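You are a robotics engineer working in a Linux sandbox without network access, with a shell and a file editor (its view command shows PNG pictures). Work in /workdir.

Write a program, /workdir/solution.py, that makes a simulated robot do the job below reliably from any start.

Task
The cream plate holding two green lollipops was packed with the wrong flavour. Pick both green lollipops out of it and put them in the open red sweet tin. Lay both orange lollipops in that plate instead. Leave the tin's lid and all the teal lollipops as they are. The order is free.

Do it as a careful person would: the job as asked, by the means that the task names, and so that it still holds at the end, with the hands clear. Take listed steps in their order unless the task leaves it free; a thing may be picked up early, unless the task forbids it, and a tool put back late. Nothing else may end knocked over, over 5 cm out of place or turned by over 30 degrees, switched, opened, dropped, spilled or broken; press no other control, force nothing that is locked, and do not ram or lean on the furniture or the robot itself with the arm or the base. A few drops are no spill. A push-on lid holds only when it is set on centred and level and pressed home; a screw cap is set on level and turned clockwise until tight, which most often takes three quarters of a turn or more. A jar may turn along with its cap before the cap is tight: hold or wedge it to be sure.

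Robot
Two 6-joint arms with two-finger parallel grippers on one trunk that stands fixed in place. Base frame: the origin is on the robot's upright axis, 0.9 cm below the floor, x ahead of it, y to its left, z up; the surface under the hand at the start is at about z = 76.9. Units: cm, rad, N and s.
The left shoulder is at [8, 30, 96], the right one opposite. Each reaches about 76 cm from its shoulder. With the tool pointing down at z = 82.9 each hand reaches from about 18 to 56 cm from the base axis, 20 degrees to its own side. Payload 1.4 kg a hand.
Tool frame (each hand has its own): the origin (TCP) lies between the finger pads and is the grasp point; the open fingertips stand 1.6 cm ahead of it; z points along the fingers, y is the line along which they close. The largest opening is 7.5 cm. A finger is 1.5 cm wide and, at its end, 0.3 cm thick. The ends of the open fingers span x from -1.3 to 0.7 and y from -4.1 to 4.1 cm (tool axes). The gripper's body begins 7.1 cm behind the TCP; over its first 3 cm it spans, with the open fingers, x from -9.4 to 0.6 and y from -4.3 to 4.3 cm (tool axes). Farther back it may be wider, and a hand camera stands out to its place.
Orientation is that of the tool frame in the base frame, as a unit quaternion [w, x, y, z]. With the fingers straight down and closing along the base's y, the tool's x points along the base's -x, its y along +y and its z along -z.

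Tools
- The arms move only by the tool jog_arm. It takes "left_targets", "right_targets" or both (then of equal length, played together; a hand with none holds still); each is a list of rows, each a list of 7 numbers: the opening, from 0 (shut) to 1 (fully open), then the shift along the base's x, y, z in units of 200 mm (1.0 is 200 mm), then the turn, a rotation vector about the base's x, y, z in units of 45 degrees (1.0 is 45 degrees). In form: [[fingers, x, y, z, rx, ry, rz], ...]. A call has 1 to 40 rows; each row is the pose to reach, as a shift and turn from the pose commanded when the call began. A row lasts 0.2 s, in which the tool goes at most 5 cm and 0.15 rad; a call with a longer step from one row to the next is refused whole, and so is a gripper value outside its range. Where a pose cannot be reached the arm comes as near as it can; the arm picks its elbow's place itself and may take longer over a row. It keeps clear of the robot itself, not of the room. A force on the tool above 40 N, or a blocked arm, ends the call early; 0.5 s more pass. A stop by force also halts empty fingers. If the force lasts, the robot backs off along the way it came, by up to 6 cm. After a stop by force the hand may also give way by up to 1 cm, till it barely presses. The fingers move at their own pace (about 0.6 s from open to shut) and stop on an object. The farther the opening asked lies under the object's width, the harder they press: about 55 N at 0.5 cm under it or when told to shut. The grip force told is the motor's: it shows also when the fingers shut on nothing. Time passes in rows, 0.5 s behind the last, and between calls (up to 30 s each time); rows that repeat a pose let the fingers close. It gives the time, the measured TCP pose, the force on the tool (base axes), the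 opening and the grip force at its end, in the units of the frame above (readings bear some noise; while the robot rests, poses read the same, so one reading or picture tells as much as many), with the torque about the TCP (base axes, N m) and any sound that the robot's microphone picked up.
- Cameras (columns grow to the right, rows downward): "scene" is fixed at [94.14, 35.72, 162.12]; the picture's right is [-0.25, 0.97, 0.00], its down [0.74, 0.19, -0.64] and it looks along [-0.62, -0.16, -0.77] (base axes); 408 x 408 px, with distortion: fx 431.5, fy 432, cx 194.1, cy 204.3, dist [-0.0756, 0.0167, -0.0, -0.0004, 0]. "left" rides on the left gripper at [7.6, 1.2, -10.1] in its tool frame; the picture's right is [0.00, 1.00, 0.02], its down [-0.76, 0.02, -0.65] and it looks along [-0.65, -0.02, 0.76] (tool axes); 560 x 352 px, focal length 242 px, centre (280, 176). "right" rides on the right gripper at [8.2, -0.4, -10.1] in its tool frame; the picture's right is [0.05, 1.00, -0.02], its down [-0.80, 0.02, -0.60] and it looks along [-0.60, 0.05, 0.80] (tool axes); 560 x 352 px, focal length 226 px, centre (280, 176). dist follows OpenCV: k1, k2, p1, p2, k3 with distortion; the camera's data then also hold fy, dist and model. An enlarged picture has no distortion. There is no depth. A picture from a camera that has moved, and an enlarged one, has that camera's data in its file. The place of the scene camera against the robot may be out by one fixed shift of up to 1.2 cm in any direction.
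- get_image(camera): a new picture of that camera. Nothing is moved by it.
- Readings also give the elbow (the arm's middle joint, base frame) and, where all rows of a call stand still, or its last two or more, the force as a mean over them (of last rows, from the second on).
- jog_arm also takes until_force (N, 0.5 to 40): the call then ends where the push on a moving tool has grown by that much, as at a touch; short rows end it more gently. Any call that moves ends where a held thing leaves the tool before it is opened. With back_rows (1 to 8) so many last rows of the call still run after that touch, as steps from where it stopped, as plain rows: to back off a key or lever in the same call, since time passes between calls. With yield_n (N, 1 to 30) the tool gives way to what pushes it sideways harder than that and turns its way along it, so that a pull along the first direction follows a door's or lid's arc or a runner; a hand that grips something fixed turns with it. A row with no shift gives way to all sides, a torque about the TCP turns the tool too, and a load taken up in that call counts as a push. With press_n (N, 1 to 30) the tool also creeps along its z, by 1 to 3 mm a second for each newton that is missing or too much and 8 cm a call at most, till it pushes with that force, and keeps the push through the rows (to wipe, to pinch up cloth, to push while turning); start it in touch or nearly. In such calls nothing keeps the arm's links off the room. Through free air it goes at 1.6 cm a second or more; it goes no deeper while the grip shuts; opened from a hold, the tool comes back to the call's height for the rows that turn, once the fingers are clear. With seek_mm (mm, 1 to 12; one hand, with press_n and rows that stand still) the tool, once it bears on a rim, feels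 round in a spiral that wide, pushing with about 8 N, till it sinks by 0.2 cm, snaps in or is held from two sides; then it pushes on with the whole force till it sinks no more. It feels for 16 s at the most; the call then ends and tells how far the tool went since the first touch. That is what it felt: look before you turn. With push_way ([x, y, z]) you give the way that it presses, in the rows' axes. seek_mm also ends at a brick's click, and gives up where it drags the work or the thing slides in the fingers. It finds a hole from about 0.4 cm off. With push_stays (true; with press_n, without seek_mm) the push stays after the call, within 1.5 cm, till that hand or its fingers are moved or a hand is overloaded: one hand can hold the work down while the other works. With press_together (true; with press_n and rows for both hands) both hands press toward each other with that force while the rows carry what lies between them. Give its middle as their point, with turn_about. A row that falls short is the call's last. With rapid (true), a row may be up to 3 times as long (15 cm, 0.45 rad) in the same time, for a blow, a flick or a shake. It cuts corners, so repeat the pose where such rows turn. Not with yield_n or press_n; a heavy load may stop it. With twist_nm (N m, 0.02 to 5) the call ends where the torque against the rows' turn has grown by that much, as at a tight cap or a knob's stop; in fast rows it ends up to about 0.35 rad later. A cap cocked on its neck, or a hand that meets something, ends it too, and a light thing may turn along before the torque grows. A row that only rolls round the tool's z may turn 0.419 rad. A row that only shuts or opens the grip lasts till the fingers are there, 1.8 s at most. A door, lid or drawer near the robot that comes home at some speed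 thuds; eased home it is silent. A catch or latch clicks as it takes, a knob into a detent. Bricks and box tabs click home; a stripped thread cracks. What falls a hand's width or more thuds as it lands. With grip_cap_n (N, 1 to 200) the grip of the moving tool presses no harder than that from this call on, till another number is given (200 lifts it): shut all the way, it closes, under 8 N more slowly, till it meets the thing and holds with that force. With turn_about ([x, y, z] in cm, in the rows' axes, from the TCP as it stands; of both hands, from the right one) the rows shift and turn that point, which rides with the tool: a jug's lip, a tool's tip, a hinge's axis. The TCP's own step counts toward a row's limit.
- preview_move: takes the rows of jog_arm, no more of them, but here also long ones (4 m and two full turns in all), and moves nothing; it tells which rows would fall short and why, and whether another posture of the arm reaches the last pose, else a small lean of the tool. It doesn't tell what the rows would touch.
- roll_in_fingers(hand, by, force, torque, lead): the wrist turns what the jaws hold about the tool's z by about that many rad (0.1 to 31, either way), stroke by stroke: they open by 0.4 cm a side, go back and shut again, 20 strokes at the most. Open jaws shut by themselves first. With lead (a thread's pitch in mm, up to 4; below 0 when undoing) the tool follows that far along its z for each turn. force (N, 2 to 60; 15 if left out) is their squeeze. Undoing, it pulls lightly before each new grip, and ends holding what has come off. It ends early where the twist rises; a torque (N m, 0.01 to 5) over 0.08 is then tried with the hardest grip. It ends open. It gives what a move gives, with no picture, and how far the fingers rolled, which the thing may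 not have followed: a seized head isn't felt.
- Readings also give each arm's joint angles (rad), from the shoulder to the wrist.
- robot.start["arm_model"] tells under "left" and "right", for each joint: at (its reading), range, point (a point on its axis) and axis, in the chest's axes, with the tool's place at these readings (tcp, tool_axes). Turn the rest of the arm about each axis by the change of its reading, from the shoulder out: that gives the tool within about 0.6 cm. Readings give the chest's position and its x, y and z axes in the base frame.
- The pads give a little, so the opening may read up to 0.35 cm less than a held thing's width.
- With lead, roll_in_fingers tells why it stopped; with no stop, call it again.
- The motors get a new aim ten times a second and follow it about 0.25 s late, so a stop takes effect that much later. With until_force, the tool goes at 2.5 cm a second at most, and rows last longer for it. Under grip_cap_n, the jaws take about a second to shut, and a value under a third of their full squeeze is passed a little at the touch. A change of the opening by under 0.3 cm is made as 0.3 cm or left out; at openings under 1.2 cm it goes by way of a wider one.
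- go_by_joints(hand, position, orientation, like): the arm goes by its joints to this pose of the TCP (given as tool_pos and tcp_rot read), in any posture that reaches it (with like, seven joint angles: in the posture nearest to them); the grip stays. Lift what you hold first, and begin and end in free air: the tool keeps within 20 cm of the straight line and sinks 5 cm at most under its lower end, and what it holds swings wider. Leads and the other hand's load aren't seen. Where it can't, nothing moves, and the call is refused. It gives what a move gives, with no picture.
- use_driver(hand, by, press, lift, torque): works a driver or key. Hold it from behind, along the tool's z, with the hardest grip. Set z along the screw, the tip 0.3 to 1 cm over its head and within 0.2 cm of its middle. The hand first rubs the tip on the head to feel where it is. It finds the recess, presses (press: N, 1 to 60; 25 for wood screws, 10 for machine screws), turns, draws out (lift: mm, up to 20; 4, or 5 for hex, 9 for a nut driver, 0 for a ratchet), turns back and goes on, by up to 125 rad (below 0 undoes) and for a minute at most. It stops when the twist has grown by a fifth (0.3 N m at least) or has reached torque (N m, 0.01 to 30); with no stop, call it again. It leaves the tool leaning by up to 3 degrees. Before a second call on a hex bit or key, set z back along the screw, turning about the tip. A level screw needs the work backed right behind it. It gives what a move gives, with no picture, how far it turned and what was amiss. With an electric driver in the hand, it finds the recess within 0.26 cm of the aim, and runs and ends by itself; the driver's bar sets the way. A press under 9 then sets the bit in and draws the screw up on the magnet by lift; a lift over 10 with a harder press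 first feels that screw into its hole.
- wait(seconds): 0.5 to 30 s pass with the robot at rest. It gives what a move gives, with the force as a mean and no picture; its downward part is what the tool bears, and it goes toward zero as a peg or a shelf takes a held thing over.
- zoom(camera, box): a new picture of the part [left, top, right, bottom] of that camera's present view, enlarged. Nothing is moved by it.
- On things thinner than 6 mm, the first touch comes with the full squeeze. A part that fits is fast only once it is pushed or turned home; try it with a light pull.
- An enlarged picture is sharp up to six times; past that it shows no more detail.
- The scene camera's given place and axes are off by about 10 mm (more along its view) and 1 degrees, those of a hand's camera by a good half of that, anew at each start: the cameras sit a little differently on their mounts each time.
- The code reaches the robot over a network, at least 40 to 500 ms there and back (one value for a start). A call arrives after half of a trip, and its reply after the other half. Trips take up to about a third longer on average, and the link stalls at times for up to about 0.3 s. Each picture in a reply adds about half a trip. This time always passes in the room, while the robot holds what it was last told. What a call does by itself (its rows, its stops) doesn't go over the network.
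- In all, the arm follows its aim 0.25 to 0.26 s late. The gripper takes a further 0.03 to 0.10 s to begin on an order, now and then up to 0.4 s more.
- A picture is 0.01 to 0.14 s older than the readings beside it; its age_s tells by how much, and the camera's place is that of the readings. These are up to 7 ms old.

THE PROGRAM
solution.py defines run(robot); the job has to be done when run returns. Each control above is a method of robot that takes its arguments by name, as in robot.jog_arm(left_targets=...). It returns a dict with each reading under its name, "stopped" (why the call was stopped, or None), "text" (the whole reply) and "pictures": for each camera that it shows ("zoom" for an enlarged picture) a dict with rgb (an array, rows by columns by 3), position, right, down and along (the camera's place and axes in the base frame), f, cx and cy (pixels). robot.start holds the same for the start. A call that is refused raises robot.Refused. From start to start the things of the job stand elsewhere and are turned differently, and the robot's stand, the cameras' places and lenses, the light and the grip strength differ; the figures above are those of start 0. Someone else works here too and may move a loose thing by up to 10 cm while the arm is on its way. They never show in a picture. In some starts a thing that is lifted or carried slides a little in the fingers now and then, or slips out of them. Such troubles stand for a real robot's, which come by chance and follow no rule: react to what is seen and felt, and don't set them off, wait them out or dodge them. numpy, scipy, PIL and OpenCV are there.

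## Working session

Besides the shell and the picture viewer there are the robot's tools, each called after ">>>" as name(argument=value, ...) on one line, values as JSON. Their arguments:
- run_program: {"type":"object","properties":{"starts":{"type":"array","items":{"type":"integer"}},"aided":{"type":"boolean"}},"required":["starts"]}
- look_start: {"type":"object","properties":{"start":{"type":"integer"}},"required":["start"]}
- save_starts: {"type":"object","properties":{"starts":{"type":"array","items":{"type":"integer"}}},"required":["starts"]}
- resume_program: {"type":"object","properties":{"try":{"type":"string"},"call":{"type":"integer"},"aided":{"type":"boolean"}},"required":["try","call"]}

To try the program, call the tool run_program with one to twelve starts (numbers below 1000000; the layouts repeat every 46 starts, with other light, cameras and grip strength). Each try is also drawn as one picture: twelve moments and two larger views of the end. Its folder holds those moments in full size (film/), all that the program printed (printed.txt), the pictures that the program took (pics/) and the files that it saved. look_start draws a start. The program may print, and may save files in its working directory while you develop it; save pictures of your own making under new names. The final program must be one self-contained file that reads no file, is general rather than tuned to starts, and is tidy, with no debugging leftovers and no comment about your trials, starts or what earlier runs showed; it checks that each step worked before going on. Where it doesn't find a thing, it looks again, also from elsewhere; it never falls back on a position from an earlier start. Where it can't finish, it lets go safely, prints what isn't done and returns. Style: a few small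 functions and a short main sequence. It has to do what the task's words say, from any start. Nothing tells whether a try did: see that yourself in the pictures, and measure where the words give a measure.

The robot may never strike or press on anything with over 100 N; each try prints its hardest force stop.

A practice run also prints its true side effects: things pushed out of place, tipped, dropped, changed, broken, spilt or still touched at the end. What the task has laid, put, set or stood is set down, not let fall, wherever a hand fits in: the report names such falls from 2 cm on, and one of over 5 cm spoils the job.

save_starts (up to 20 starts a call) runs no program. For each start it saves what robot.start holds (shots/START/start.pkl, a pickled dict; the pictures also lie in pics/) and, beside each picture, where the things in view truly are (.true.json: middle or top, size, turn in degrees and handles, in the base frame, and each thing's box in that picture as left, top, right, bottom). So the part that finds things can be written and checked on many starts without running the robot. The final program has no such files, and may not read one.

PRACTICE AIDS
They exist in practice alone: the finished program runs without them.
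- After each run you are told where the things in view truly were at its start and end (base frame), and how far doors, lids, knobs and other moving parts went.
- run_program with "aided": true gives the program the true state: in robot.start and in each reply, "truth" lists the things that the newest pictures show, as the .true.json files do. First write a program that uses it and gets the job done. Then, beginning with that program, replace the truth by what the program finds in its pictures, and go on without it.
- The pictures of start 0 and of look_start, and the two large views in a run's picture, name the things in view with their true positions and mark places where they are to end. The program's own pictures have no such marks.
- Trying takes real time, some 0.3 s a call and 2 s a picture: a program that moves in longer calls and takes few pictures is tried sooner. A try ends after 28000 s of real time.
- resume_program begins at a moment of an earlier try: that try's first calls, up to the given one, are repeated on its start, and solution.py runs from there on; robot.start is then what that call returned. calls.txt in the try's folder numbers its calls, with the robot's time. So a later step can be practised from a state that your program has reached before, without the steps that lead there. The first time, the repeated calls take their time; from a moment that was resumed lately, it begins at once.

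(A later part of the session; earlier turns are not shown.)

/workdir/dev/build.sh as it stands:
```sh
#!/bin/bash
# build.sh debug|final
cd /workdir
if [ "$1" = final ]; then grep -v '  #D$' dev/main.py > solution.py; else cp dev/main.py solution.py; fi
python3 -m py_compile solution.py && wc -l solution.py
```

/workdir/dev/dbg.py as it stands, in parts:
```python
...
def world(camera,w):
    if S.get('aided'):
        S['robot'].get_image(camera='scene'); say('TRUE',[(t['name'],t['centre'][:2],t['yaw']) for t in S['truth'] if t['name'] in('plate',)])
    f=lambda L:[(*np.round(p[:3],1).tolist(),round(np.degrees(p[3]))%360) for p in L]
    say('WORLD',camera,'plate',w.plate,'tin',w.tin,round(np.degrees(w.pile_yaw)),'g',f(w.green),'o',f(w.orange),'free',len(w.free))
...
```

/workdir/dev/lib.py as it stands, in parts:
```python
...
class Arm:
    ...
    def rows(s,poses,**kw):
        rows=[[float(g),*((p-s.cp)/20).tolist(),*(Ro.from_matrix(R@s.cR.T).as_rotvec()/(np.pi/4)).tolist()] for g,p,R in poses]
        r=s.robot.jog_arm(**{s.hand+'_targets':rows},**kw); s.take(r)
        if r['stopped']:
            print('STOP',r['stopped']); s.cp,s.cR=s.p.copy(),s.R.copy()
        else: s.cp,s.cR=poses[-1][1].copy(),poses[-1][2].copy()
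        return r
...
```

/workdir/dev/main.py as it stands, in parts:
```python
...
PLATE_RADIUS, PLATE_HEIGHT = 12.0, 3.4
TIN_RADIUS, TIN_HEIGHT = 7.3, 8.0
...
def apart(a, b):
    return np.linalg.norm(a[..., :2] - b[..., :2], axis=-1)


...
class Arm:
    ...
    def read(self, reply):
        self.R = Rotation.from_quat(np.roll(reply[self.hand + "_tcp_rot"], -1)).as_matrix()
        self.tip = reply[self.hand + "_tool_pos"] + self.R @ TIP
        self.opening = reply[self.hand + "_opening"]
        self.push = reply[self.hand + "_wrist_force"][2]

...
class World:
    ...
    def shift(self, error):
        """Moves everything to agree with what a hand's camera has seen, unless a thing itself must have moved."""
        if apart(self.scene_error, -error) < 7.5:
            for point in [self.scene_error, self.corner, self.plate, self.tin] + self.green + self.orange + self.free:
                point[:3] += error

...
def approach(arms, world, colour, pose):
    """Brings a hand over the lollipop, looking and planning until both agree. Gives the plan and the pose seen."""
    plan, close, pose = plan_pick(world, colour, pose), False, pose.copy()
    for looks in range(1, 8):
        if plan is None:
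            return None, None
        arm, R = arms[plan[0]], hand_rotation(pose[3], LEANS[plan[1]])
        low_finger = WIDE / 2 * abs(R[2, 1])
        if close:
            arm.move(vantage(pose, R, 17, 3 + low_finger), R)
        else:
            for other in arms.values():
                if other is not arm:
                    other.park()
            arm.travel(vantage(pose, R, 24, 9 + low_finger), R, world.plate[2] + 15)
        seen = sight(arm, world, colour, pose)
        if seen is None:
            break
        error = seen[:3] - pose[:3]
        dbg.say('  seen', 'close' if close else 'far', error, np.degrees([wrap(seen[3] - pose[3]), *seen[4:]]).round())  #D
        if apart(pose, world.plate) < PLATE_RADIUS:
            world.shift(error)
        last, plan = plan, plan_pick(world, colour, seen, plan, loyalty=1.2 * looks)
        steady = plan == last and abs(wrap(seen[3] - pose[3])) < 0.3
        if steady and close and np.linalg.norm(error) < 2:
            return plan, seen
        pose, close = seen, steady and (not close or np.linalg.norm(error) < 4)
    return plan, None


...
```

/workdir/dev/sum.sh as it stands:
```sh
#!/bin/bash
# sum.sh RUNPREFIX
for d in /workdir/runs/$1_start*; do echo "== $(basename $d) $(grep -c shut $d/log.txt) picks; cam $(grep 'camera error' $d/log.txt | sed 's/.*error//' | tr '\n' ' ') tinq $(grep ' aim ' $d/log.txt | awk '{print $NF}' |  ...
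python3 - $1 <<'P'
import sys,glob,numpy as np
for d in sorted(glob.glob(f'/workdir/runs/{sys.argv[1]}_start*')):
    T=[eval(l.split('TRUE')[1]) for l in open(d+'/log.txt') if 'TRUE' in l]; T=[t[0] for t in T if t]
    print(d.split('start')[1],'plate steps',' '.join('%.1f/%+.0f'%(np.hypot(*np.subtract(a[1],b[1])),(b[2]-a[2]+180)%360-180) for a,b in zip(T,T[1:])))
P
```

```bash
cd /workdir && python3 - <<'E'
s=open('dev/main.py').read()
def rep(a,b):
    global s
    assert s.count(a)==1,(a,s.count(a))
    s=s.replace(a,b)
rep('''        if apart(pose, world.plate) < PLATE_RADIUS:
            world.shift(error)
''','''        if apart(pose, world.plate) < PLATE_RADIUS + 5 or apart(pose, world.tin) < TIN_RADIUS + 6:
            world.shift(error)
''')
open('dev/main.py','w').write(s)
E
dev/build.sh debug
```

```text
881 solution.py
```

>>> resume_program(try="018_start77", call=94, aided=true)

```text
start 77: the program ran to its end; ended at 543 s after 356 calls; force stops 0; side effects: none; picture: runs/020_start77/film.png
truly, at the start (base frame, cm): lollipop middle [48.6, 1.4, 76.6], turned -12.0 degrees; tin top [43.4, 20.5, 76.0], turned -91.0 degrees; lollipop middle [47.6, -3.8, 76.6], turned -11.0 degrees; lollipop middle [37.9, -23.2, 76.0], turned 97.0 degrees; plate middle [46.6, -0.9, 77.3], turned -101.0 degrees; lollipop middle [51.0, -22.4, 76.0], turned -113.0 degrees; lollipop middle [43.6, 21.9, 79.6], turned 139.0 degrees; sweet tin middle [43.4, 20.5, 79.6], turned -91.0 degrees; lollipop middle [43.7, 19.1, 78.8], turned -136.0 degrees; lollipop middle [43.2, 21.2, 78.0], turned 159.0 degrees; lollipop middle [43.3, 19.7, 77.2], turned -156.0 degrees; lollipop middle [43.1, 20.5, 76.4], turned 179.0 degrees; lid middle [66.9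, 34.3, 77.7], turned -43.0 degrees
truly, at the end (base frame, cm): lollipop middle [43.3, 20.8, 81.5], turned -169.0 degrees; tin top [43.2, 20.7, 76.0], turned -91.0 degrees; lollipop middle [43.8, 21.2, 80.6], turned -141.0 degrees; lollipop middle [43.3, -1.3, 76.7], turned 114.0 degrees; plate middle [46.7, -1.2, 77.3], turned -99.0 degrees; lollipop middle [48.8, -2.7, 76.6], turned -91.0 degrees; lollipop gift pack middle [35.8, -59.2, 89.6], turned 1.0 degrees; lollipop gift pack middle [35.8, -58.9, 85.6], turned -174.0 degrees; lollipop gift pack middle [35.7, -58.5, 81.6], turned -4.0 degrees; sweet tin middle [43.2, 20.7, 79.6], turned -91.0 degrees; lollipop middle [43.2, 21.7, 79.5], turned 140.0 degrees; lollipop gift pack middle [35.7, -58.4, 77.6], turned -174.0 degrees; lollipop middle [43.5, 19.3, 78.7], turned -136.0 degrees; lollipop middle [43.0, 21.4, 77.9], turned 159.0 degrees; lollipop middle [43.0, 19.8, 77.1], turned -156.0 degrees; lollipop middle [42.8, 20.7, 76.3], turned 179.0 degrees
Done.
t 539.8
```

>>> run_program(starts=[95,122,124,99,102,118,120,108,110,101,127,114], aided=true)

```text
start 95: the program ran to its end; ended at 413 s after 354 calls; force stops 0; side effects: none; picture: runs/021_start95/film.png
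truly, at the start (base frame, cm): lollipop middle [60.4, -1.4, 76.8], turned -12.0 degrees; tin top [60.9, 19.2, 76.2], turned -96.0 degrees; lollipop middle [59.3, -6.5, 76.8], turned -11.0 degrees; lollipop middle [44.7, -22.5, 76.2], turned 40.0 degrees; plate middle [58.4, -3.6, 77.5], turned -102.0 degrees; lollipop middle [59.5, -27.0, 76.2], turned 13.0 degrees; sweet tin middle [60.9, 19.2, 79.8], turned -96.0 degrees; lollipop middle [61.1, 20.5, 79.8], turned 134.0 degrees; lollipop middle [61.0, 17.8, 79.0], turned -141.0 degrees; lollipop middle [60.7, 20.0, 78.2], turned 154.0 degrees; lollipop middle [60.6, 18.4, 77.4], turned -161.0 degrees
truly, at the end (base frame, cm): lollipop middle [60.9, 19.1, 80.6], turned 171.0 degrees; lollipop middle [60.9, 19.3, 81.4], turned 171.0 degrees; lollipop middle [56.4, -4.8, 76.8], turned 137.0 degrees; plate middle [59.4, -3.0, 77.5], turned -101.0 degrees; lollipop middle [60.8, -1.5, 76.6], turned 131.0 degrees; lollipop gift pack middle [31.9, -69.8, 89.8], turned 26.0 degrees; lollipop gift pack middle [31.7, -69.6, 85.8], turned -149.0 degrees; lollipop gift pack middle [31.5, -69.2, 81.8], turned 21.0 degrees; lollipop gift pack middle [31.5, -69.2, 77.8], turned -149.0 degrees
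Done.
t 408.4

start 122: the program ran to its end; ended at 377 s after 317 calls; force stops 0; side effects: none; picture: runs/021_start122/film.png
truly, at the start (base frame, cm): lollipop middle [63.1, 1.4, 76.9], turned -27.0 degrees; tin top [60.3, 23.9, 76.2], turned -93.0 degrees; lollipop middle [61.1, -3.4, 76.9], turned -22.0 degrees; lollipop middle [51.9, -19.8, 76.2], turned 59.0 degrees; plate middle [60.7, -0.4, 77.5], turned -112.0 degrees; lollipop middle [69.1, -23.6, 76.2], turned -16.0 degrees; sweet tin middle [60.3, 23.9, 79.8], turned -93.0 degrees
truly, at the end (base frame, cm): lollipop middle [60.2, 24.1, 81.4], turned -176.0 degrees; lollipop middle [60.5, 24.0, 80.6], turned -176.0 degrees; lollipop middle [58.6, -2.1, 76.9], turned 127.0 degrees; plate middle [61.7, -0.6, 77.5], turned -111.0 degrees; lollipop middle [62.5, 0.9, 76.7], turned -28.0 degrees; lollipop gift pack middle [36.4, -69.4, 89.8], turned -50.0 degrees; lollipop gift pack middle [37.0, -69.2, 85.8], turned 135.0 degrees; lollipop gift pack middle [37.6, -68.9, 81.8], turned -55.0 degrees; lollipop gift pack middle [37.8, -68.9, 77.8], turned 135.0 degrees; sweet tin middle [60.3, 23.9, 79.8], turned -93.0 degrees
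Done.
t 373.4

start 124: the program ran to its end; ended at 946 s after 655 calls; force stops 0; side effects: none; picture: runs/021_start124/film.png
truly, at the start (base frame, cm): lollipop middle [55.9, -2.7, 77.5], turned 98.0 degrees; tin top [50.1, 17.6, 76.8], turned -86.0 degrees; lollipop middle [61.2, -2.9, 77.3], turned 94.0 degrees; lollipop middle [52.5, -32.3, 76.8], turned 23.0 degrees; plate middle [58.7, -3.7, 78.1], turned 9.0 degrees; lollipop middle [64.9, -27.4, 76.8], turned -105.0 degrees; lollipop middle [50.2, 18.9, 80.4], turned 144.0 degrees; sweet tin middle [50.1, 17.6, 80.4], turned -86.0 degrees; lollipop middle [50.5, 16.1, 79.6], turned -131.0 degrees; lollipop middle [49.8, 18.3, 78.8], turned 164.0 degrees; lollipop middle [50.0, 16.7, 78.0], turned -151.0 degrees; lollipop middle [49.8, 17.6, 77.2], turned -176.0 degrees
truly, at the end (base frame, cm): lollipop middle [49.7, 17.8, 81.2], turned -159.0 degrees; tin top [50.1, 17.6, 76.8], turned -86.0 degrees; lollipop middle [49.9, 18.1, 82.0], turned -178.0 degrees; lollipop middle [57.1, -3.8, 77.3], turned 118.0 degrees; plate middle [59.1, -3.4, 78.1], turned 3.0 degrees; lollipop middle [62.1, -5.0, 77.6], turned -82.0 degrees; lollipop gift pack middle [45.8, -63.1, 90.4], turned 8.0 degrees; lollipop gift pack middle [45.7, -62.8, 86.4], turned -167.0 degrees; sweet tin middle [50.1, 17.6, 80.4], turned -86.0 degrees; lollipop gift pack middle [45.6, -62.4, 82.4], turned 3.0 degrees; lollipop middle [50.5, 19.1, 80.4], turned 145.0 degrees; lollipop middle [50.7, 16.2, 79.6], turned -131.0 degrees; lollipop middle [50.0, 18.3, 78.8], turned 164.0 degrees; lollipop middle [50.1, 16.7, 78.0], turned -151.0 degrees; lollipop gift pack middle [45.6, -62.3, 78.4], turned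 -167.0 degrees
Done.
t 942.6

start 99: the program ran to its end; ended at 471 s after 328 calls; force stops 0; side effects: none; picture: runs/021_start99/film.png
truly, at the start (base frame, cm): lollipop middle [53.6, -4.7, 77.2], turned -13.0 degrees; lollipop middle [52.5, -9.8, 77.3], turned -8.0 degrees; lollipop middle [55.9, -25.6, 76.6], turned 125.0 degrees; plate middle [51.6, -6.9, 77.9], turned -103.0 degrees; lollipop middle [67.4, -32.7, 76.6], turned -84.0 degrees; sweet tin middle [52.1, 15.3, 80.2], turned -91.0 degrees; lollipop middle [52.2, 16.6, 80.2], turned 139.0 degrees; lollipop middle [52.3, 13.8, 79.4], turned -136.0 degrees; lollipop middle [51.9, 16.0, 78.6], turned 159.0 degrees
truly, at the end (base frame, cm): lollipop middle [50.8, 14.7, 80.9], turned -173.0 degrees; lollipop middle [51.7, 15.0, 81.7], turned -155.0 degrees; lollipop middle [50.0, -6.9, 77.2], turned 115.0 degrees; plate middle [52.0, -7.3, 77.9], turned -105.0 degrees; lollipop middle [54.5, -7.0, 77.1], turned -72.0 degrees; sweet tin middle [52.1, 15.3, 80.2], turned -91.0 degrees; lollipop gift pack middle [42.4, -71.7, 90.2], turned -58.0 degrees; lollipop middle [52.3, 16.5, 80.1], turned 140.0 degrees; lollipop middle [52.4, 13.8, 79.3], turned -135.0 degrees; lollipop middle [52.0, 16.0, 78.5], turned 160.0 degrees; lollipop gift pack middle [42.6, -71.5, 86.2], turned 127.0 degrees; lollipop middle [52.0, 14.4, 77.7], turned -156.0 degrees; lollipop middle [51.8, 15.3, 77.0], turned 179.0 degrees; lollipop gift pack middle [43.0, -71.3, 82.2], turned -63.0 degrees
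Done.
t 466.9

start 102: the program ran to its end; ended at 421 s after 387 calls; force stops 0; side effects: none; picture: runs/021_start102/film.png
truly, at the start (base frame, cm): lollipop middle [49.0, -10.1, 78.0], turned 2.0 degrees; lollipop middle [49.2, -15.3, 78.0], turned 8.0 degrees; lollipop middle [44.7, -40.8, 77.3], turned -40.0 degrees; plate middle [47.6, -12.8, 78.6], turned -88.0 degrees; lollipop middle [62.3, -28.8, 77.3], turned -165.0 degrees; lollipop middle [46.1, 10.5, 80.9], turned 145.0 degrees; sweet tin middle [46.1, 9.2, 80.9], turned -85.0 degrees; lollipop middle [46.4, 7.8, 80.1], turned -130.0 degrees; lollipop middle [45.8, 9.9, 79.3], turned 165.0 degrees; lid middle [65.8, 15.8, 79.1], turned -102.0 degrees; lollipop gift pack middle [43.2, -66.5, 82.9], turned 42.0 degrees; lollipop gift pack middle [43.8, -67.0, 90.9], turned 47.0 degrees; lollipop gift pack middle [43.5, -66.8, 86.9], turned -128.0 degrees; lollipop gift pack middle [43.2, -66.5, 78.9], turned -128.0 degrees
truly, at the end (base frame, cm): lollipop middle [44.1, 7.3, 80.5], turned 141.0 degrees; lollipop middle [43.3, 6.4, 80.8], turned 142.0 degrees; lollipop middle [49.8, -13.8, 77.9], turned 29.0 degrees; plate middle [47.9, -11.5, 78.6], turned -87.0 degrees; lollipop middle [45.8, -9.4, 77.9], turned -164.0 degrees; lollipop gift pack middle [43.8, -67.0, 90.9], turned 47.0 degrees; lollipop gift pack middle [43.5, -66.8, 86.9], turned -128.0 degrees; lollipop gift pack middle [43.2, -66.5, 82.9], turned 42.0 degrees; sweet tin middle [46.1, 9.2, 80.9], turned -85.0 degrees; lollipop middle [45.8, 9.5, 81.8], turned 140.0 degrees; lollipop middle [46.1, 7.8, 79.8], turned -142.0 degrees; lollipop middle [45.9, 10.2, 79.6], turned 155.0 degrees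; lollipop gift pack middle [43.2, -66.5, 78.9], turned -128.0 degrees
Done.
t 418.0

start 118: the program ran to its end; ended at 458 s after 338 calls; force stops 0; side effects: none; picture: runs/021_start118/film.png
truly, at the start (base frame, cm): lollipop middle [55.3, -3.4, 77.1], turned -108.0 degrees; lollipop middle [50.4, -1.8, 77.1], turned -107.0 degrees; lollipop middle [46.1, -27.2, 76.4], turned 119.0 degrees; plate middle [53.3, -1.1, 77.7], turned 162.0 degrees; lollipop middle [71.9, -24.0, 76.4], turned -88.0 degrees; sweet tin middle [56.5, 21.3, 80.0], turned -93.0 degrees; lollipop middle [56.7, 22.6, 80.0], turned 137.0 degrees; lollipop middle [56.7, 19.8, 79.2], turned -138.0 degrees; lollipop middle [56.4, 22.0, 78.4], turned 157.0 degrees
truly, at the end (base frame, cm): lollipop middle [55.6, 20.8, 81.6], turned -159.0 degrees; lollipop middle [55.8, 21.3, 80.8], turned -178.0 degrees; lollipop middle [51.6, -4.2, 77.2], turned -75.0 degrees; plate middle [53.7, -1.8, 77.7], turned 163.0 degrees; lollipop middle [75.6, -22.6, 76.4], turned -25.0 degrees; lollipop gift pack middle [39.2, -68.0, 90.0], turned 16.0 degrees; lollipop gift pack middle [39.0, -67.8, 86.0], turned -159.0 degrees; lollipop gift pack middle [38.9, -67.4, 82.0], turned 11.0 degrees; lollipop gift pack middle [38.9, -67.3, 78.0], turned -159.0 degrees; sweet tin middle [56.5, 21.3, 80.0], turned -93.0 degrees; lollipop middle [56.9, 22.6, 80.0], turned 139.0 degrees; lollipop middle [56.9, 19.8, 79.2], turned -138.0 degrees; lollipop middle [56.5, 22.0, 78.4], turned 157.0 degrees; lollipop middle [56.4, 20.4, 77.6], turned -158.0 degrees; lollipop middle [56.2, 21.3, 76.8], turned 177.0 degrees
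Not done: not both orange lollipops are in the plate.
t 434.2

start 120: the program ran to its end; ended at 276 s after 228 calls; force stops 0; side effects: none; picture: runs/021_start120/film.png
truly, at the start (base frame, cm): lollipop middle [56.2, 6.9, 77.1], turned 86.0 degrees; tin top [49.3, 24.6, 76.4], turned -84.0 degrees; lollipop middle [62.0, 7.1, 77.1], turned 97.0 degrees; lollipop middle [47.5, -19.1, 76.4], turned -100.0 degrees; plate middle [59.1, 5.7, 77.7], turned 5.0 degrees; lollipop middle [59.8, -20.7, 76.4], turned -91.0 degrees; sweet tin middle [49.3, 24.6, 80.0], turned -84.0 degrees; lollipop middle [49.3, 25.9, 80.0], turned 146.0 degrees; lollipop middle [49.7, 23.2, 79.2], turned -129.0 degrees; lollipop middle [49.0, 25.3, 78.4], turned 166.0 degrees; lollipop middle [49.2, 23.7, 77.6], turned -149.0 degrees; lollipop gift pack middle [53.0, -69.4, 82.0], turned 1.0 degrees; lollipop gift pack middle [53.2, -70.1, 90.0], turned 6.0 degrees; lollipop gift pack middle [53.1, -69.8, 86.0], turned -169.0 degrees; lollipop gift pack middle [53.0, -69.4, 78.0], turned -169.0 degrees
truly, at the end (base frame, cm): lollipop middle [47.5, 23.7, 80.4], turned 163.0 degrees; lollipop middle [48.4, 25.1, 81.5], turned 169.0 degrees; lollipop middle [55.2, 6.8, 77.0], turned -139.0 degrees; plate middle [57.6, 5.2, 77.7], turned 4.0 degrees; lollipop middle [58.0, 2.5, 77.0], turned -149.0 degrees; sweet tin middle [49.3, 24.6, 80.0], turned -84.0 degrees; lollipop middle [49.5, 26.1, 80.0], turned 145.0 degrees; lollipop middle [49.9, 23.3, 79.2], turned -130.0 degrees; lollipop middle [49.2, 25.3, 78.4], turned 165.0 degrees; lollipop middle [49.3, 23.7, 77.6], turned -150.0 degrees; lollipop middle [49.0, 24.6, 76.8], turned -174.0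 degrees
Done.
t 272.4

start 108: the program ran to its end; ended at 331 s after 308 calls; force stops 0; side effects: none; picture: runs/021_start108/film.png
truly, at the start (base frame, cm): lollipop middle [48.2, -7.9, 77.5], turned 7.0 degrees; tin top [47.1, 10.4, 76.9], turned -95.0 degrees; lollipop middle [48.9, -13.1, 77.6], turned 8.0 degrees; lollipop middle [37.9, -39.1, 76.9], turned 93.0 degrees; plate middle [47.1, -10.7, 78.2], turned -83.0 degrees; lollipop middle [54.5, -35.4, 76.9], turned -37.0 degrees; sweet tin middle [47.1, 10.4, 80.5], turned -95.0 degrees; lollipop middle [47.3, 11.7, 80.5], turned 135.0 degrees; lollipop middle [47.2, 8.9, 79.7], turned -140.0 degrees; lollipop middle [46.9, 9.6, 78.1], turned -160.0 degrees; lid middle [72.4, 18.8, 78.7], turned -153.0 degrees; lollipop gift pack middle [29.7, -73.4, 82.5], turned 8.0 degrees; lollipop gift pack middle [29.9, -74.1, 90.5], turned 13.0 degrees; lollipop gift pack middle [29.8, -73.8, 86.5], turned -162.0 degrees
truly, at the end (base frame, cm): lollipop middle [46.2, 10.5, 81.3], turned 160.0 degrees; lollipop middle [47.0, 10.6, 82.1], turned 153.0 degrees; lollipop middle [47.4, -7.8, 77.5], turned 142.0 degrees; plate middle [47.0, -10.8, 78.2], turned -83.0 degrees; lollipop middle [47.0, -13.6, 77.6], turned 0.0 degrees; lollipop gift pack middle [29.9, -74.1, 90.5], turned 13.0 degrees; sweet tin middle [47.1, 10.4, 80.5], turned -95.0 degrees; lollipop middle [47.2, 11.8, 80.5], turned 134.0 degrees; lollipop gift pack middle [29.8, -73.8, 86.5], turned -162.0 degrees; lollipop middle [47.1, 9.0, 79.7], turned -140.0 degrees; lollipop gift pack middle [29.7, -73.4, 82.5], turned 8.0 degrees; lollipop middle [46.9, 11.1, 78.9], turned 155.0 degrees; lollipop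 middle [46.9, 9.6, 78.1], turned -160.0 degrees; lollipop middle [46.7, 10.4, 77.3], turned 175.0 degrees; lollipop gift pack middle [29.7, -73.3, 78.5], turned -162.0 degrees
Done.
t 327.6

start 110: the program ran to its end; ended at 420 s after 303 calls; force stops 0; side effects: none; picture: runs/021_start110/film.png
truly, at the start (base frame, cm): lollipop middle [53.0, -7.8, 76.6], turned -89.0 degrees; tin top [47.2, 18.2, 76.0], turned -88.0 degrees; lollipop middle [47.8, -7.9, 76.6], turned -88.0 degrees; lollipop middle [43.6, -30.5, 76.0], turned 139.0 degrees; plate middle [50.4, -6.3, 77.3], turned -179.0 degrees; lollipop middle [56.7, -29.6, 76.0], turned -37.0 degrees; lollipop middle [47.3, 19.5, 79.6], turned 142.0 degrees; sweet tin middle [47.2, 18.2, 79.6], turned -88.0 degrees; lollipop middle [47.6, 16.7, 78.8], turned -133.0 degrees; lollipop middle [47.0, 18.9, 78.0], turned 162.0 degrees; lollipop middle [47.1, 17.3, 77.2], turned -153.0 degrees; lollipop middle [46.9, 18.2, 76.4], turned -178.0 degrees; lollipop gift pack middle [41.0, -60.3, 89.6], turned 40.0 degrees; lollipop gift pack middle [40.8, -60.1, 85.6], turned -135.0 degrees; lollipop gift pack middle [40.5, -59.8, 81.6], turned 35.0 degrees; lollipop gift pack middle [40.5, -59.7, 77.6], turned -135.0 degrees
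truly, at the end (base frame, cm): lollipop middle [46.2, 18.2, 80.3], turned 162.0 degrees; lollipop middle [46.7, 18.3, 81.2], turned 162.0 degrees; lollipop middle [47.1, -6.8, 76.6], turned 107.0 degrees; plate middle [50.7, -6.4, 77.3], turned -177.0 degrees; lollipop middle [51.3, -5.1, 76.6], turned -13.0 degrees; lollipop gift pack middle [41.0, -60.3, 89.6], turned 40.0 degrees; lollipop gift pack middle [40.8, -60.1, 85.6], turned -135.0 degrees; lollipop gift pack middle [40.5, -59.8, 81.6], turned 35.0 degrees; lollipop gift pack middle [40.5, -59.7, 77.6], turned -135.0 degrees; sweet tin middle [47.2, 18.2, 79.6], turned -88.0 degrees; lollipop middle [47.2, 19.5, 79.6], turned 142.0 degrees; lollipop middle [47.5, 16.7, 78.8], turned -133.0 degrees; lollipop middle [47.0, 18.8, 78.0], turned 162.0 degrees; lollipop middle [47.1, 17.3, 77.2], turned -153.0 degrees; lollipop middle [46.9, 18.1, 76.4], turned -178.0 degrees
Done.
t 416.1

start 101: the program ran to its end; ended at 365 s after 316 calls; force stops 0; side effects: none; picture: runs/021_start101/film.png
truly, at the start (base frame, cm): lollipop middle [48.5, 2.9, 77.5], turned -26.0 degrees; tin top [42.8, 22.5, 76.8], turned -90.0 degrees; lollipop middle [47.5, -2.0, 77.4], turned -9.0 degrees; lollipop middle [35.4, -22.1, 76.8], turned 153.0 degrees; plate middle [46.5, 0.9, 78.1], turned -100.0 degrees; lollipop middle [49.1, -22.7, 76.8], turned -77.0 degrees; lollipop middle [42.9, 23.8, 80.4], turned 140.0 degrees; sweet tin middle [42.8, 22.5, 80.4], turned -90.0 degrees; lollipop middle [43.0, 21.0, 79.6], turned -135.0 degrees; lollipop middle [42.5, 23.2, 78.8], turned 160.0 degrees; lollipop middle [42.6, 21.6, 78.0], turned -155.0 degrees; lollipop middle [42.4, 22.5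, 77.2], turned -180.0 degrees; lollipop gift pack middle [35.6, -56.4, 82.4], turned -42.0 degrees; lollipop gift pack middle [35.4, -56.8, 86.4], turned 148.0 degrees; lollipop gift pack middle [35.6, -56.4, 78.4], turned 148.0 degrees; lid middle [67.5, 25.8, 78.6], turned -138.0 degrees
truly, at the end (base frame, cm): lollipop middle [42.8, 22.4, 82.0], turned -174.0 degrees; lollipop middle [42.0, 22.5, 81.2], turned -179.0 degrees; lollipop middle [49.6, 2.0, 77.4], turned -58.0 degrees; plate middle [46.5, 1.2, 78.1], turned -99.0 degrees; lollipop middle [44.0, 0.9, 77.3], turned 120.0 degrees; lollipop gift pack middle [35.2, -57.0, 90.4], turned -37.0 degrees; lollipop gift pack middle [35.4, -56.8, 86.4], turned 148.0 degrees; lollipop gift pack middle [35.6, -56.4, 82.4], turned -42.0 degrees; sweet tin middle [42.7, 22.4, 80.4], turned -89.0 degrees; lollipop middle [43.1, 24.1, 80.4], turned 141.0 degrees; lollipop gift pack middle [35.6, -56.4, 78.4], turned 148.0 degrees; lollipop middle [43.1, 21.1, 79.6], turned -134.0 degrees; lollipop middle [42.5, 23.2, 78.8], turned 161.0 degrees; lollipop middle [42.6, 21.6, 78.0], turned -154.0 degrees; lollipop middle [42.4, 22.4, 77.2], turned -179.0 degrees
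Done.
t 362.0

start 127: the program ran to its end; ended at 350 s after 223 calls; force stops 0; side effects: none; picture: runs/021_start127/film.png
truly, at the start (base frame, cm): lollipop middle [48.4, -16.4, 77.3], turned 179.0 degrees; lollipop middle [47.8, -11.3, 77.3], turned -174.0 degrees; lollipop middle [38.2, -38.4, 76.7], turned -95.0 degrees; plate middle [49.6, -13.6, 78.0], turned 96.0 degrees; lollipop middle [60.8, -36.2, 76.7], turned 60.0 degrees; sweet tin middle [52.6, 10.1, 80.3], turned -96.0 degrees; lollipop middle [52.9, 11.4, 80.3], turned 134.0 degrees; lollipop middle [52.7, 8.6, 79.5], turned -141.0 degrees
truly, at the end (base frame, cm): lollipop middle [51.4, 10.1, 81.0], turned 157.0 degrees; lollipop middle [51.6, 10.3, 81.8], turned 170.0 degrees; lollipop middle [52.0, -11.7, 77.3], turned -27.0 degrees; plate middle [49.8, -13.4, 78.0], turned 94.0 degrees; lollipop middle [50.5, -16.1, 77.3], turned 5.0 degrees; lollipop gift pack middle [37.6, -73.6, 90.3], turned 2.0 degrees; lollipop gift pack middle [37.6, -73.3, 86.3], turned -173.0 degrees; lollipop gift pack middle [37.5, -72.9, 82.3], turned -3.0 degrees; sweet tin middle [52.5, 10.0, 80.3], turned -95.0 degrees; lollipop middle [52.8, 11.7, 80.2], turned 135.0 degrees
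Done.
t 344.7

start 114: the program ran to its end; ended at 403 s after 342 calls; force stops 0; side effects: none; picture: runs/021_start114/film.png
truly, at the start (base frame, cm): lollipop middle [50.3, 22.5, 76.8], turned 22.0 degrees; tin top [49.2, 42.4, 76.1], turned -88.0 degrees; lollipop middle [52.7, 17.3, 76.8], turned 16.0 degrees; lollipop middle [44.4, -1.7, 76.1], turned -6.0 degrees; plate middle [50.5, 19.5, 77.4], turned -75.0 degrees; lollipop middle [63.9, -3.1, 76.1], turned -147.0 degrees; sweet tin middle [49.2, 42.4, 79.7], turned -88.0 degrees; lollipop middle [49.3, 43.7, 79.7], turned 142.0 degrees; lollipop gift pack middle [48.6, -64.0, 81.7], turned -8.0 degrees; lollipop middle [49.5, 40.9, 78.9], turned -133.0 degrees; lollipop middle [48.9, 43.1, 78.1], turned 162.0 degrees; lollipop middle [49.1, 41.5, 77.3], turned -153.0 degrees; lollipop gift pack middle [48.6, -64.0, 77.7], turned -178.0 degrees
truly, at the end (base frame, cm): lollipop middle [48.3, 42.6, 80.5], turned 171.0 degrees; lollipop middle [48.4, 42.7, 81.3], turned 171.0 degrees; lollipop middle [52.4, 16.2, 76.7], turned 13.0 degrees; plate middle [50.8, 18.5, 77.4], turned -78.0 degrees; lollipop middle [48.5, 17.8, 77.3], turned -129.0 degrees; sweet tin middle [49.2, 42.4, 79.7], turned -88.0 degrees; lollipop gift pack middle [48.6, -64.7, 89.7], turned -3.0 degrees; lollipop gift pack middle [48.6, -64.4, 85.7], turned -178.0 degrees; lollipop gift pack middle [48.6, -64.0, 81.7], turned -8.0 degrees; lollipop gift pack middle [48.6, -64.0, 77.7], turned -178.0 degrees
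Done.
t 398.7
```

```bash
cd /workdir && dev/sum.sh 021 | cut -c1-200 | grep -v "plate steps"; echo; cut -c1-200 runs/021_start118/log.txt | grep -v "TRUE\|pale\|aim\|scene tin" | sed -n '17,200p'
```

```text
== 021_start101 6 picks; cam  [-0.14  0.29 -0.42]  [-0.07  0.64  0.03]  tinq 0.95 pale 0.93  [1.35 0.01 5.  ]  [2.04 0.32 6.  ] 
== 021_start102 8 picks; cam  [ 0.63 -0.05 -0.12]  [ 0.06 -0.26  0.66]  tinq 1.11 pale 0.92  [ 1.03 -1.    5.  ]  [ 0.63 -1.6   5.6 ] 
  226 STOPPED ['stopped in row 1 (right hand): the held thing left the tool; the commanded pose is now the measured one']
  236 MISS 1
  308   lifted 0.0 | true-head [-0.21 -5.89 -3.48] yaw -91.0 tilt 0
  308 MISS 1
== 021_start108 6 picks; cam  [ 0.27 -0.07 -0.21]  [0.4  0.6  0.55]  tinq 0.85 pale 0.93  [ 1.53 -0.7   4.8 ]  [ 1.83 -0.84  6.1 ] 
== 021_start110 6 picks; cam  [-0.45  0.02  0.29]  [ 0.47 -0.23 -0.13]  tinq 0.86 pale 0.91  [ 1.14 -0.56  5.  ]  [ 1.44 -0.56  5.9 ] 
== 021_start114 7 picks; cam  [ 0.35 -0.11  0.97]  [ 1.21 -0.3  -0.59]  tinq 1.15 pale 0.93  [ 1.32 -0.14  5.  ]  [ 1.42 -0.14  6.  ] 
  334   lifted 0.0 | true-head [-0.99 -1.38 -2.21] yaw -147.0 tilt 0
  334 MISS 1
  335 STOPPED ['stopped in row 1 (right hand): the held thing left the tool; the commanded pose is now the measured one']
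== 021_start118 8 picks; cam  [-0.56  0.07 -0.  ]  [-0.41 -0.58  1.03]  tinq 1.02 pale 0.90  [1.35 0.04 5.2 ]  [1.22 0.24 5.6 ] 
  132 STOPPED ['stopped in row 1 (left hand): the held thing left the tool; the commanded pose is now the measured one']
  138 MISS 1
  298   lifted 0.0 | true-head [ 0.47  0.14 -3.21] yaw -73.0 tilt 0
  298 MISS 1
  335   lifted 0.0 | true-head [ 0.11 -0.37 -2.68] yaw -60.0 tilt 0
  335 MISS 2
  381   lifted 0.0 | true-head [ 0.71 -0.41 -2.56] yaw -42.0 tilt 0
  381 MISS 3
  426   lifted 0.0 | true-head [-0.04 -0.4  -3.56] yaw -25.0 tilt 0
  426 MISS 4
  434 MISS 5
  434 MISS 6
  434 MISS 7
  434 MISS 8
== 021_start120 4 picks; cam  [ 0.92 -0.32 -1.38]  [ 0.17  0.08 -0.  ]  tinq 1.09 pale 0.91  [ 0.91 -0.21  5.2 ]  [ 1.21 -0.01  5.6 ] 
== 021_start122 6 picks; cam  [-0.03  0.01 -0.  ]  [-0.38 -0.12  0.16]  tinq 1.49 pale 0.95  [1.84 0.25 4.7 ]  [2.05 0.28 5.4 ] 
== 021_start124 16 picks; cam  [ 0.08 -0.19  0.42]  [-0.81 -0.63  0.69]  tinq 0.98 pale 0.91  [1.94 0.76 5.3 ]  [1.95 0.48 5.9 ] 
  108   lifted 0.0 | true-head [-0.04  0.43 -4.74] yaw 97.0 tilt 0 on plate [-2.34 -1.43  0.9 ]
  108 MISS 1
  151   lifted 0.0 | true-head [-1.06 -0.62 -4.2 ] yaw 97.0 tilt 6 on plate [ 2.86 -1.73  1.  ]
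  151 MISS 2
  319   lifted 0.0 | true-head [-1.88 -0.54 -4.26] yaw 99.0 tilt 1 on plate [ 1.94 -1.82  0.9 ]
  319 MISS 1
  367   lifted 0.0 | true-head [ 4.88 -3.22 -4.2 ] yaw 94.0 tilt 0
  367 MISS 2
  410   lifted 0.0 | true-head [-0.73 -0.25 -4.14] yaw 100.0 tilt 0 on plate [ 1.87 -1.82  0.9 ]
  410 MISS 3
  528   lifted 0.0 | true-head [-0.46 -0.26 -3.82] yaw 105.0 tilt 0 on plate [ 1.86 -1.88  0.9 ]
  528 MISS 1
  568   lifted 0.0 | true-head [ 0.65 -0.47 -4.04] yaw 100.0 tilt 3 on plate [ 2.37 -1.62  0.9 ]
  568 MISS 2
  608 STOPPED ['stopped in row 4 (right hand): the held thing left the tool; the commanded pose is now the measured one']
  608   lifted 0.0 | true-head [-0.5  -0.38 -4.37] yaw 102.0 tilt 0 on plate [ 1.35 -1.8   0.9 ]
  608 MISS 3
  654   lifted 0.0 | true-head [-0.68 -0.48 -3.84] yaw 108.0 tilt 0 on plate [ 1.36 -1.94  0.9 ]
  654 MISS 4
  696   lifted 0.0 | true-head [ 0.78 -0.62 -3.99] yaw 96.0 tilt 2 on plate [ 2.42 -1.54  0.9 ]
  696 MISS 5
  747 STOPPED ['stopped in row 4 (left hand): the held thing left the tool; the commanded pose is now the measured one']
  753 MISS 6
== 021_start127 4 picks; cam  [-0.85  0.05  0.12]  [-0.12 -0.08  0.42]  tinq 1.21 pale 0.95  [ 1.29 -1.01  4.9 ]  [ 1.31 -0.21  5.8 ] 
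== 021_start95 6 picks; cam  [ 0.58 -0.39 -0.49]  [ 0.07 -0.11  0.33]  tinq 1.43 pale 0.94  [ 2.02 -0.34  5.4 ]  [ 2.12 -0.24  5.5 ] 
   99 WORLD left plate [59.1  -3.15 76.19] tin [60.98 19.31 76.17] 175 g [(40.0, 8.1, 77.0, 59)] o [(44.7, -22.4, 77.0, 40), (59.6, -27.1, 77.0, 12)] free 17
  108 WORLD right plate [59.1  -3.15 76.19] tin [60.98 19.31 76.17] 175 g [(40.0, 8.1, 77.0, 59), (58.0, -5.3, 77.3, 349)] o [(44.7, -22.4, 77.0, 40), (59.6, -27.1, 77.0,
  166 WORLD left plate [59.8  -3.56 75.57] tin [61.68 18.9  75.63] 175 g [] o [(45.3, -22.8, 76.4, 40), (60.3, -27.5, 76.4, 12)] free 17
  175 WORLD right plate [59.8  -3.56 75.57] tin [61.68 18.9  75.63] 175 g [(58.2, -5.3, 77.1, 349)] o [(45.3, -22.8, 76.4, 40), (60.3, -27.5, 76.4, 12)] free 17
  242 WORLD left plate [61.93 -4.1  75.09] tin [63.63 18.15 75.13] 175 g [(43.1, 0.5, 76.0, 56)] o [(47.3, -23.6, 75.9, 40), (62.2, -28.2, 75.9, 12)] free 20
== 021_start99 6 picks; cam  [-0.16  0.68 -0.09]  [ 0.18 -0.2   0.37]  tinq 0.84 pale 0.94  [1.42 0.37 4.9 ]  [1.48 0.64 5.6 ] 

  132 STOPPED ['stopped in row 1 (left hand): the held thing left the tool; the commanded pose is now the measured one']
  138 MISS 1
  143 WORLD scene plate [53.76 -1.75 76.27] tin [56.27 21.27 75.89] 180 g [(54.5, -3.5, 77.1, 241)] o [(46.5, -27.6, 77.1, 119), (72.4, -24.4, 77.1, 272)] free 34
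  143 plan green [54.51 -3.5  77.14  4.2 ] ('left', 91, 'tin') [180.   0. -20.] cost 2.8
  156   seen far [ 0.   -0.4   0.01] [-2. -1. -1.]
  158   seen close [-0.02  0.37  0.03] [-0. -2. -1.]
  171   shut [0.06 0.63 0.23] F 4.9 2.5/0.0/2.3 1.5/0.1/4.0 0.7/0.1/1.6 0.3/0.1/1.8 0.2/0.0/3.0 0.2/0.0/4.6 0.1/0.1/6.1
  173   lifted 0.18 | true-head [-0.09  0.44 -0.61] yaw -121.0 tilt 3 on plate [1.71 0.34 3.3 ]
  183   over yaw 200 lean [180.   0. -20.] cost 0.6 | true-head [-0.25  0.15 -0.31] yaw -160.0 tilt 1 in tin [ 1.42  0.24 11.4 ]
  196   down [-0.4   0.01  0.82] 0.18 3.1/0.0/1.6 2.6/0.2/0.6 1.6/0.1/1.7 1.1/0.1/1.5 0.7/0.0/2.0 0.6/0.1/2.6 0.6/0.1/3.3 | true-head [-0.16  0.31 -0.31] yaw -160.0 tilt 1 in tin [1.22 0.24 5.6 ]
  205 WORLD scene plate [54.48 -2.18 75.87] tin [56.9  20.96 75.52] 180 g [] o [(47.2, -27.9, 76.7, 119), (73.0, -24.7, 76.7, 273)] free 34
  205 plan orange [ 47.16 -27.88  76.71   2.08] ('right', 92, 'plate') [180.   0. -10.] cost 0.2
  214   seen far [-1.2   0.72 -0.51] [ 1. -0. -2.]
  217   seen close [-0.05 -0.14  0.01] [ 0.  0. -3.]
  230   shut [-0.12 -1.16  0.11] F 8.3 2.2/0.3/1.8 1.2/0.1/1.1 0.6/0.0/1.3 0.2/0.0/2.9 0.2/0.0/4.2 0.1/0.1/4.5 0.1/0.1/7.4
  232   lifted 0.18 | true-head [ 0.16 -0.04  0.01] yaw 120.0 tilt 3
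  240   scene plate [ 0.14 -0.02  0.16] q 1.50
  244   over yaw 285 lean [180.   0. -10.] cost 0.0 | true-head [-0.09 -0.52 -0.43] yaw -76.0 tilt 5 on plate [-1.92 -0.61  7.1 ]
  257   down [-0.23 -0.01  0.91] 0.18 3.2/0.1/1.8 2.1/0.1/1.6 1.2/0.1/1.8 1.1/0.3/1.4 0.8/0.5/3.3 0.6/0.6/4.4 0.6/0.7/5.1 | true-head [-0.08 -0.26 -0.41] yaw -75.0 tilt 4 on plate [-2.76 -0.32  1.4 ]
  267 WORLD scene plate [54.43 -2.46 75.91] tin [56.89 20.97 75.51] 180 g [] o [(52.0, -4.9, 76.7, 283), (73.1, -24.7, 76.8, 273)] free 34
  267 plan orange [ 73.07 -24.65  76.78   4.76] ('right', 89, 'plate') [180.   0. -38.] cost 5.0
  277   seen far [-0.9   0.69 -0.61] [ 1. -1. -3.]
  281   seen close [-0.2  -0.02  0.57] [-0. -2. -3.]
  297   shut [-0.05  0.73  0.15] F 4.0 1.4/0.0/0.5 1.1/0.0/2.2 0.7/0.1/3.4 0.1/0.0/1.9 0.1/0.1/3.2 0.1/0.2/4.9 0.0/0.2/6.1
  298   lifted 0.0 | true-head [ 0.47  0.14 -3.21] yaw -73.0 tilt 0
  298 MISS 1
  306 WORLD scene plate [54.42 -2.45 75.9 ] tin [56.91 20.95 75.53] 180 g [] o [(52.0, -4.9, 76.7, 283), (74.1, -24.5, 76.7, 286)] free 34
  306 plan orange [ 74.12 -24.5   76.73   5.  ] ('right', 89, 'plate') [180.   0. -38.] cost 6.9
  317   seen far [-1.01  0.6  -0.27] [ 3. -2. -3.]
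  320   seen close [0.06 0.09 0.13] [-1. -2. -2.]
  334   shut [0.15 0.46 0.45] F 2.8 2.4/0.3/0.3 2.3/0.0/2.3 1.0/0.1/0.3 0.5/0.1/1.9 0.5/0.3/1.1 0.2/0.3/2.4 0.2/0.2/5.6
  335   lifted 0.0 | true-head [ 0.11 -0.37 -2.68] yaw -60.0 tilt 0
  335 MISS 2
  344 WORLD scene plate [54.42 -2.46 75.9 ] tin [56.92 20.95 75.55] 180 g [] o [(74.9, -24.3, 76.7, 300), (52.0, -4.9, 76.8, 283)] free 34
  344 plan orange [ 74.93 -24.33  76.71   5.24] ('right', 53, 'plate') [ 0. 30. 38.] cost 12.3
  356   seen far [-0.64  0.51 -0.16] [ 0. -3. -2.]
  356 plan orange [ 74.29 -23.82  76.55   5.25] ('right', 42, 'plate') [ 0. 25. 38.] cost 10.0
  361   seen far [-0.04 -0.25  0.05] [-0. -3. -2.]
  364   seen close [-0.04  0.11 -0.19] [ 0. -2. -1.]
  379   shut [0.4  0.84 0.53] F 5.1 1.3/0.3/3.2 0.5/0.3/2.3 0.6/0.0/2.1 0.6/0.2/3.3 0.6/0.2/2.5 0.5/0.4/4.1 0.4/0.4/7.3
  381   lifted 0.0 | true-head [ 0.71 -0.41 -2.56] yaw -42.0 tilt 0
  381 MISS 3
  389 WORLD scene plate [54.42 -2.46 75.9 ] tin [56.89 20.97 75.52] 180 g [] o [(76.1, -23.9, 76.7, 318), (52.0, -4.9, 76.7, 283)] free 34
  389 plan orange [ 76.13 -23.93  76.7   -0.74] ('right', 65, 'plate') [ 0. 35. 45.] cost 27.9
  400   seen far [-0.62  0.54 -0.14] [ 1. -3. -2.]
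  400 plan orange [ 75.51 -23.38  76.56   5.56] ('right', 75, 'plate') [ 0. 40. 38.] cost 22.4
  405   seen far [-0.07 -0.03  0.06] [-1. -3. -2.]
  409   seen close [ 0.04 -0.19 -0.16] [ 0. -3. -2.]
  424   shut [0.59 0.66 0.47] F 5.1 1.0/0.0/2.6 0.7/0.0/2.1 0.6/0.2/1.5 0.7/0.5/2.1 0.6/0.5/5.0 0.6/0.6/4.7 0.6/0.9/5.5
  426   lifted 0.0 | true-head [-0.04 -0.4  -3.56] yaw -25.0 tilt 0
  426 MISS 4
  434 WORLD scene plate [54.41 -2.45 75.88] tin [56.91 20.96 75.54] 180 g [] o [(76.8, -23.2, 76.7, 335), (51.9, -4.9, 76.7, 284)] free 34
  434 plan orange [ 76.79 -23.22  76.65  -0.44] ('right', 6, 'plate') [ 0.  0. 10.] cost 100.3
  434 MISS 5
  434 WORLD scene plate [54.43 -2.46 75.9 ] tin [56.9  20.96 75.52] 180 g [] o [(76.8, -23.2, 76.7, 335), (52.0, -4.9, 76.7, 283)] free 34
  434 plan orange [ 76.81 -23.22  76.7   -0.44] ('right', 6, 'plate') [ 0.  0. 10.] cost 100.3
  434 MISS 6
  434 WORLD scene plate [54.42 -2.46 75.89] tin [56.9  20.95 75.53] 180 g [] o [(76.8, -23.2, 76.7, 335), (52.0, -4.9, 76.7, 284)] free 34
  434 plan orange [ 76.81 -23.22  76.69  -0.44] ('right', 6, 'plate') [ 0.  0. 10.] cost 100.3
  434 MISS 7
  434 WORLD scene plate [54.42 -2.46 75.9 ] tin [56.9  20.96 75.52] 180 g [] o [(76.8, -23.2, 76.7, 335), (52.0, -4.9, 76.7, 283)] free 34
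  434 plan orange [ 76.81 -23.22  76.7   -0.44] ('right', 6, 'plate') [ 0.  0. 10.] cost 100.3
  434 MISS 8
  434 WORLD scene plate [54.42 -2.46 75.9 ] tin [56.89 20.97 75.51] 180 g [] o [(76.8, -23.2, 76.7, 335), (52.0, -4.9, 76.7, 283)] free 34
```

```bash
cd /workdir && cat > dev/picks.py <<'E'
import re,glob,sys,collections
T=collections.defaultdict(lambda:[0,0]); rows=[]
for pat in sys.argv[1:]:
  for f in sorted(glob.glob(f'/workdir/runs/{pat}_*/log.txt')):
    lean=None
    for l in open(f):
        m=re.search(r"plan \w+ .*\('(\w+)', \d+, '\w+'\) \[(.*?)\]",l)
        if m: lean=[float(x) for x in m[2].split()]
        if ' shut ' in l: shut=l
        m=re.search(r'lifted ([\d.]+)',l)
        if m:
            ok=float(m[1])>0.06; k=abs(lean[2]); T[k][0]+=1; T[k][1]+=not ok
            if not ok or k>=30: rows.append((f.split('/')[-2],l.split()[0],lean,'ok' if ok else 'MISS',shut[8:42]))
for r in rows: print(*r)
for k in sorted(T): print('side',k,'n',T[k][0],'miss',T[k][1])
E
python3 dev/picks.py 014 015 016 018 019 020 021; grep -n "" runs/021_start118/calls.txt | awk -F'[: ]' '$3>278 && $3<300' | cut -c1-80
```

```text
014_start30 74 [0.0, 30.0, 30.0] ok shut [0.42 0.8  0.04] F 5.6 0.6/0.
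014_start9 354 [0.0, 0.0, 10.0] MISS shut [-0.05  0.1   0.77] F 4.9 3.7
015_start58 65 [0.0, 10.0, 10.0] MISS shut [0.07 0.22 0.16] F 3.8 3.4/0.
016_start70 138 [180.0, 0.0, -20.0] MISS shut [0.06 0.14 1.06] F 6.1 4.1/0.
016_start70 232 [180.0, 0.0, -20.0] MISS shut [0.12 0.28 0.96] F 5.8 4.1/0.
016_start78 82 [0.0, 10.0, -30.0] ok shut [ 0.06 -0.06  0.17] F 2.7 2.7
016_start79 97 [180.0, 0.0, 30.0] MISS shut [ 0.15 -0.42  0.31] F 4.0 3.2
016_start81 352 [0.0, 18.0, -10.0] MISS shut [ 0.23 -0.71  0.61] F 4.5 2.5
018_start30 79 [0.0, 30.0, 30.0] ok shut [0.28 0.53 0.13] F 4.1 1.3/0.
018_start70 152 [180.0, 0.0, -20.0] MISS shut [0.03 0.21 0.95] F 5.9 4.0/0.
018_start70 244 [180.0, 18.0, -20.0] MISS shut [0.1  0.45 0.49] F 5.7 3.0/0.
018_start70 275 [180.0, 0.0, -20.0] MISS shut [0.12 0.25 0.98] F 4.9 4.0/0.
018_start74 107 [180.0, 0.0, 30.0] ok shut [-0.31 -0.61  0.57] F 4.8 2.5
018_start77 501 [0.0, 18.0, 30.0] ok shut [0.22 0.03 0.74] F 5.4 3.2/0.
019_start77 498 [0.0, 18.0, 30.0] ok shut [0.37 0.12 0.72] F 7.3 2.3/0.
020_start77 409 [0.0, 18.0, 30.0] ok shut [0.28 0.02 0.65] F 4.8 3.0/0.
021_start102 308 [180.0, 0.0, 10.0] MISS shut [0.19 0.16 0.92] F 6.4 4.1/0.
021_start114 334 [180.0, 35.0, 0.0] MISS shut [-0.56  0.55  0.72] F 3.1 1.4
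021_start118 298 [180.0, 0.0, -38.0] MISS shut [-0.05  0.73  0.15] F 4.0 1.4
021_start118 335 [180.0, 0.0, -38.0] MISS shut [0.15 0.46 0.45] F 2.8 2.4/0.
021_start118 381 [0.0, 25.0, 38.0] MISS shut [0.4  0.84 0.53] F 5.1 1.3/0.
021_start118 426 [0.0, 40.0, 38.0] MISS shut [0.59 0.66 0.47] F 5.1 1.0/0.
021_start122 130 [0.0, 25.0, 30.0] ok shut [0.06 0.42 0.68] F 4.6 3.1/0.
021_start124 108 [180.0, 0.0, 38.0] MISS shut [-0.35 -0.53 -0.55] F 5.0 0.5
021_start124 151 [180.0, 0.0, 30.0] MISS shut [ 0.14 -0.38  0.1 ] F 3.6 2.6
021_start124 319 [180.0, 0.0, 30.0] MISS shut [ 0.26 -0.5   0.05] F 3.6 2.0
021_start124 367 [180.0, 25.0, 20.0] MISS shut [-0.4  -0.24  0.01] F 5.3 0.7
021_start124 410 [180.0, 0.0, 30.0] MISS shut [ 0.28 -0.6   0.12] F 5.7 1.4
021_start124 528 [180.0, 0.0, 30.0] MISS shut [ 0.3  -0.8   0.14] F 4.9 0.9
021_start124 568 [0.0, 0.0, -30.0] MISS shut [ 0.16 -0.37  0.33] F 3.6 3.0
021_start124 608 [0.0, 18.0, -30.0] MISS shut [ 0.12 -0.62  0.12] F 6.4 1.2
021_start124 654 [180.0, 0.0, 30.0] MISS shut [ 0.18 -0.53  0.31] F 4.2 2.4
021_start124 696 [0.0, 0.0, -30.0] MISS shut [ 0.43 -1.28  0.02] F 5.9 0.5
021_start99 359 [0.0, 10.0, 30.0] ok shut [0.07 0.68 0.28] F 4.2 2.5/0.
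side 0.0 n 99 miss 1
side 10.0 n 91 miss 4
side 20.0 n 48 miss 6
side 30.0 n 18 miss 9
side 38.0 n 5 miss 5
210:210 280.6 s jog_arm
211:211 280.8 s get_image
212:212 283.5 s jog_arm
213:213 284.4 s jog_arm
214:214 285.4 s jog_arm
215:215 286.7 s jog_arm
216:216 287.6 s jog_arm
217:217 288.6 s jog_arm
218:218 289.5 s jog_arm
219:219 290.5 s jog_arm
220:220 291.4 s jog_arm
221:221 292.4 s jog_arm
222:222 293.9 s jog_arm
223:223 295.4 s jog_arm
224:224 296.6 s jog_arm
225:225 298.1 s jog_arm
226:226 298.4 s get_image
```

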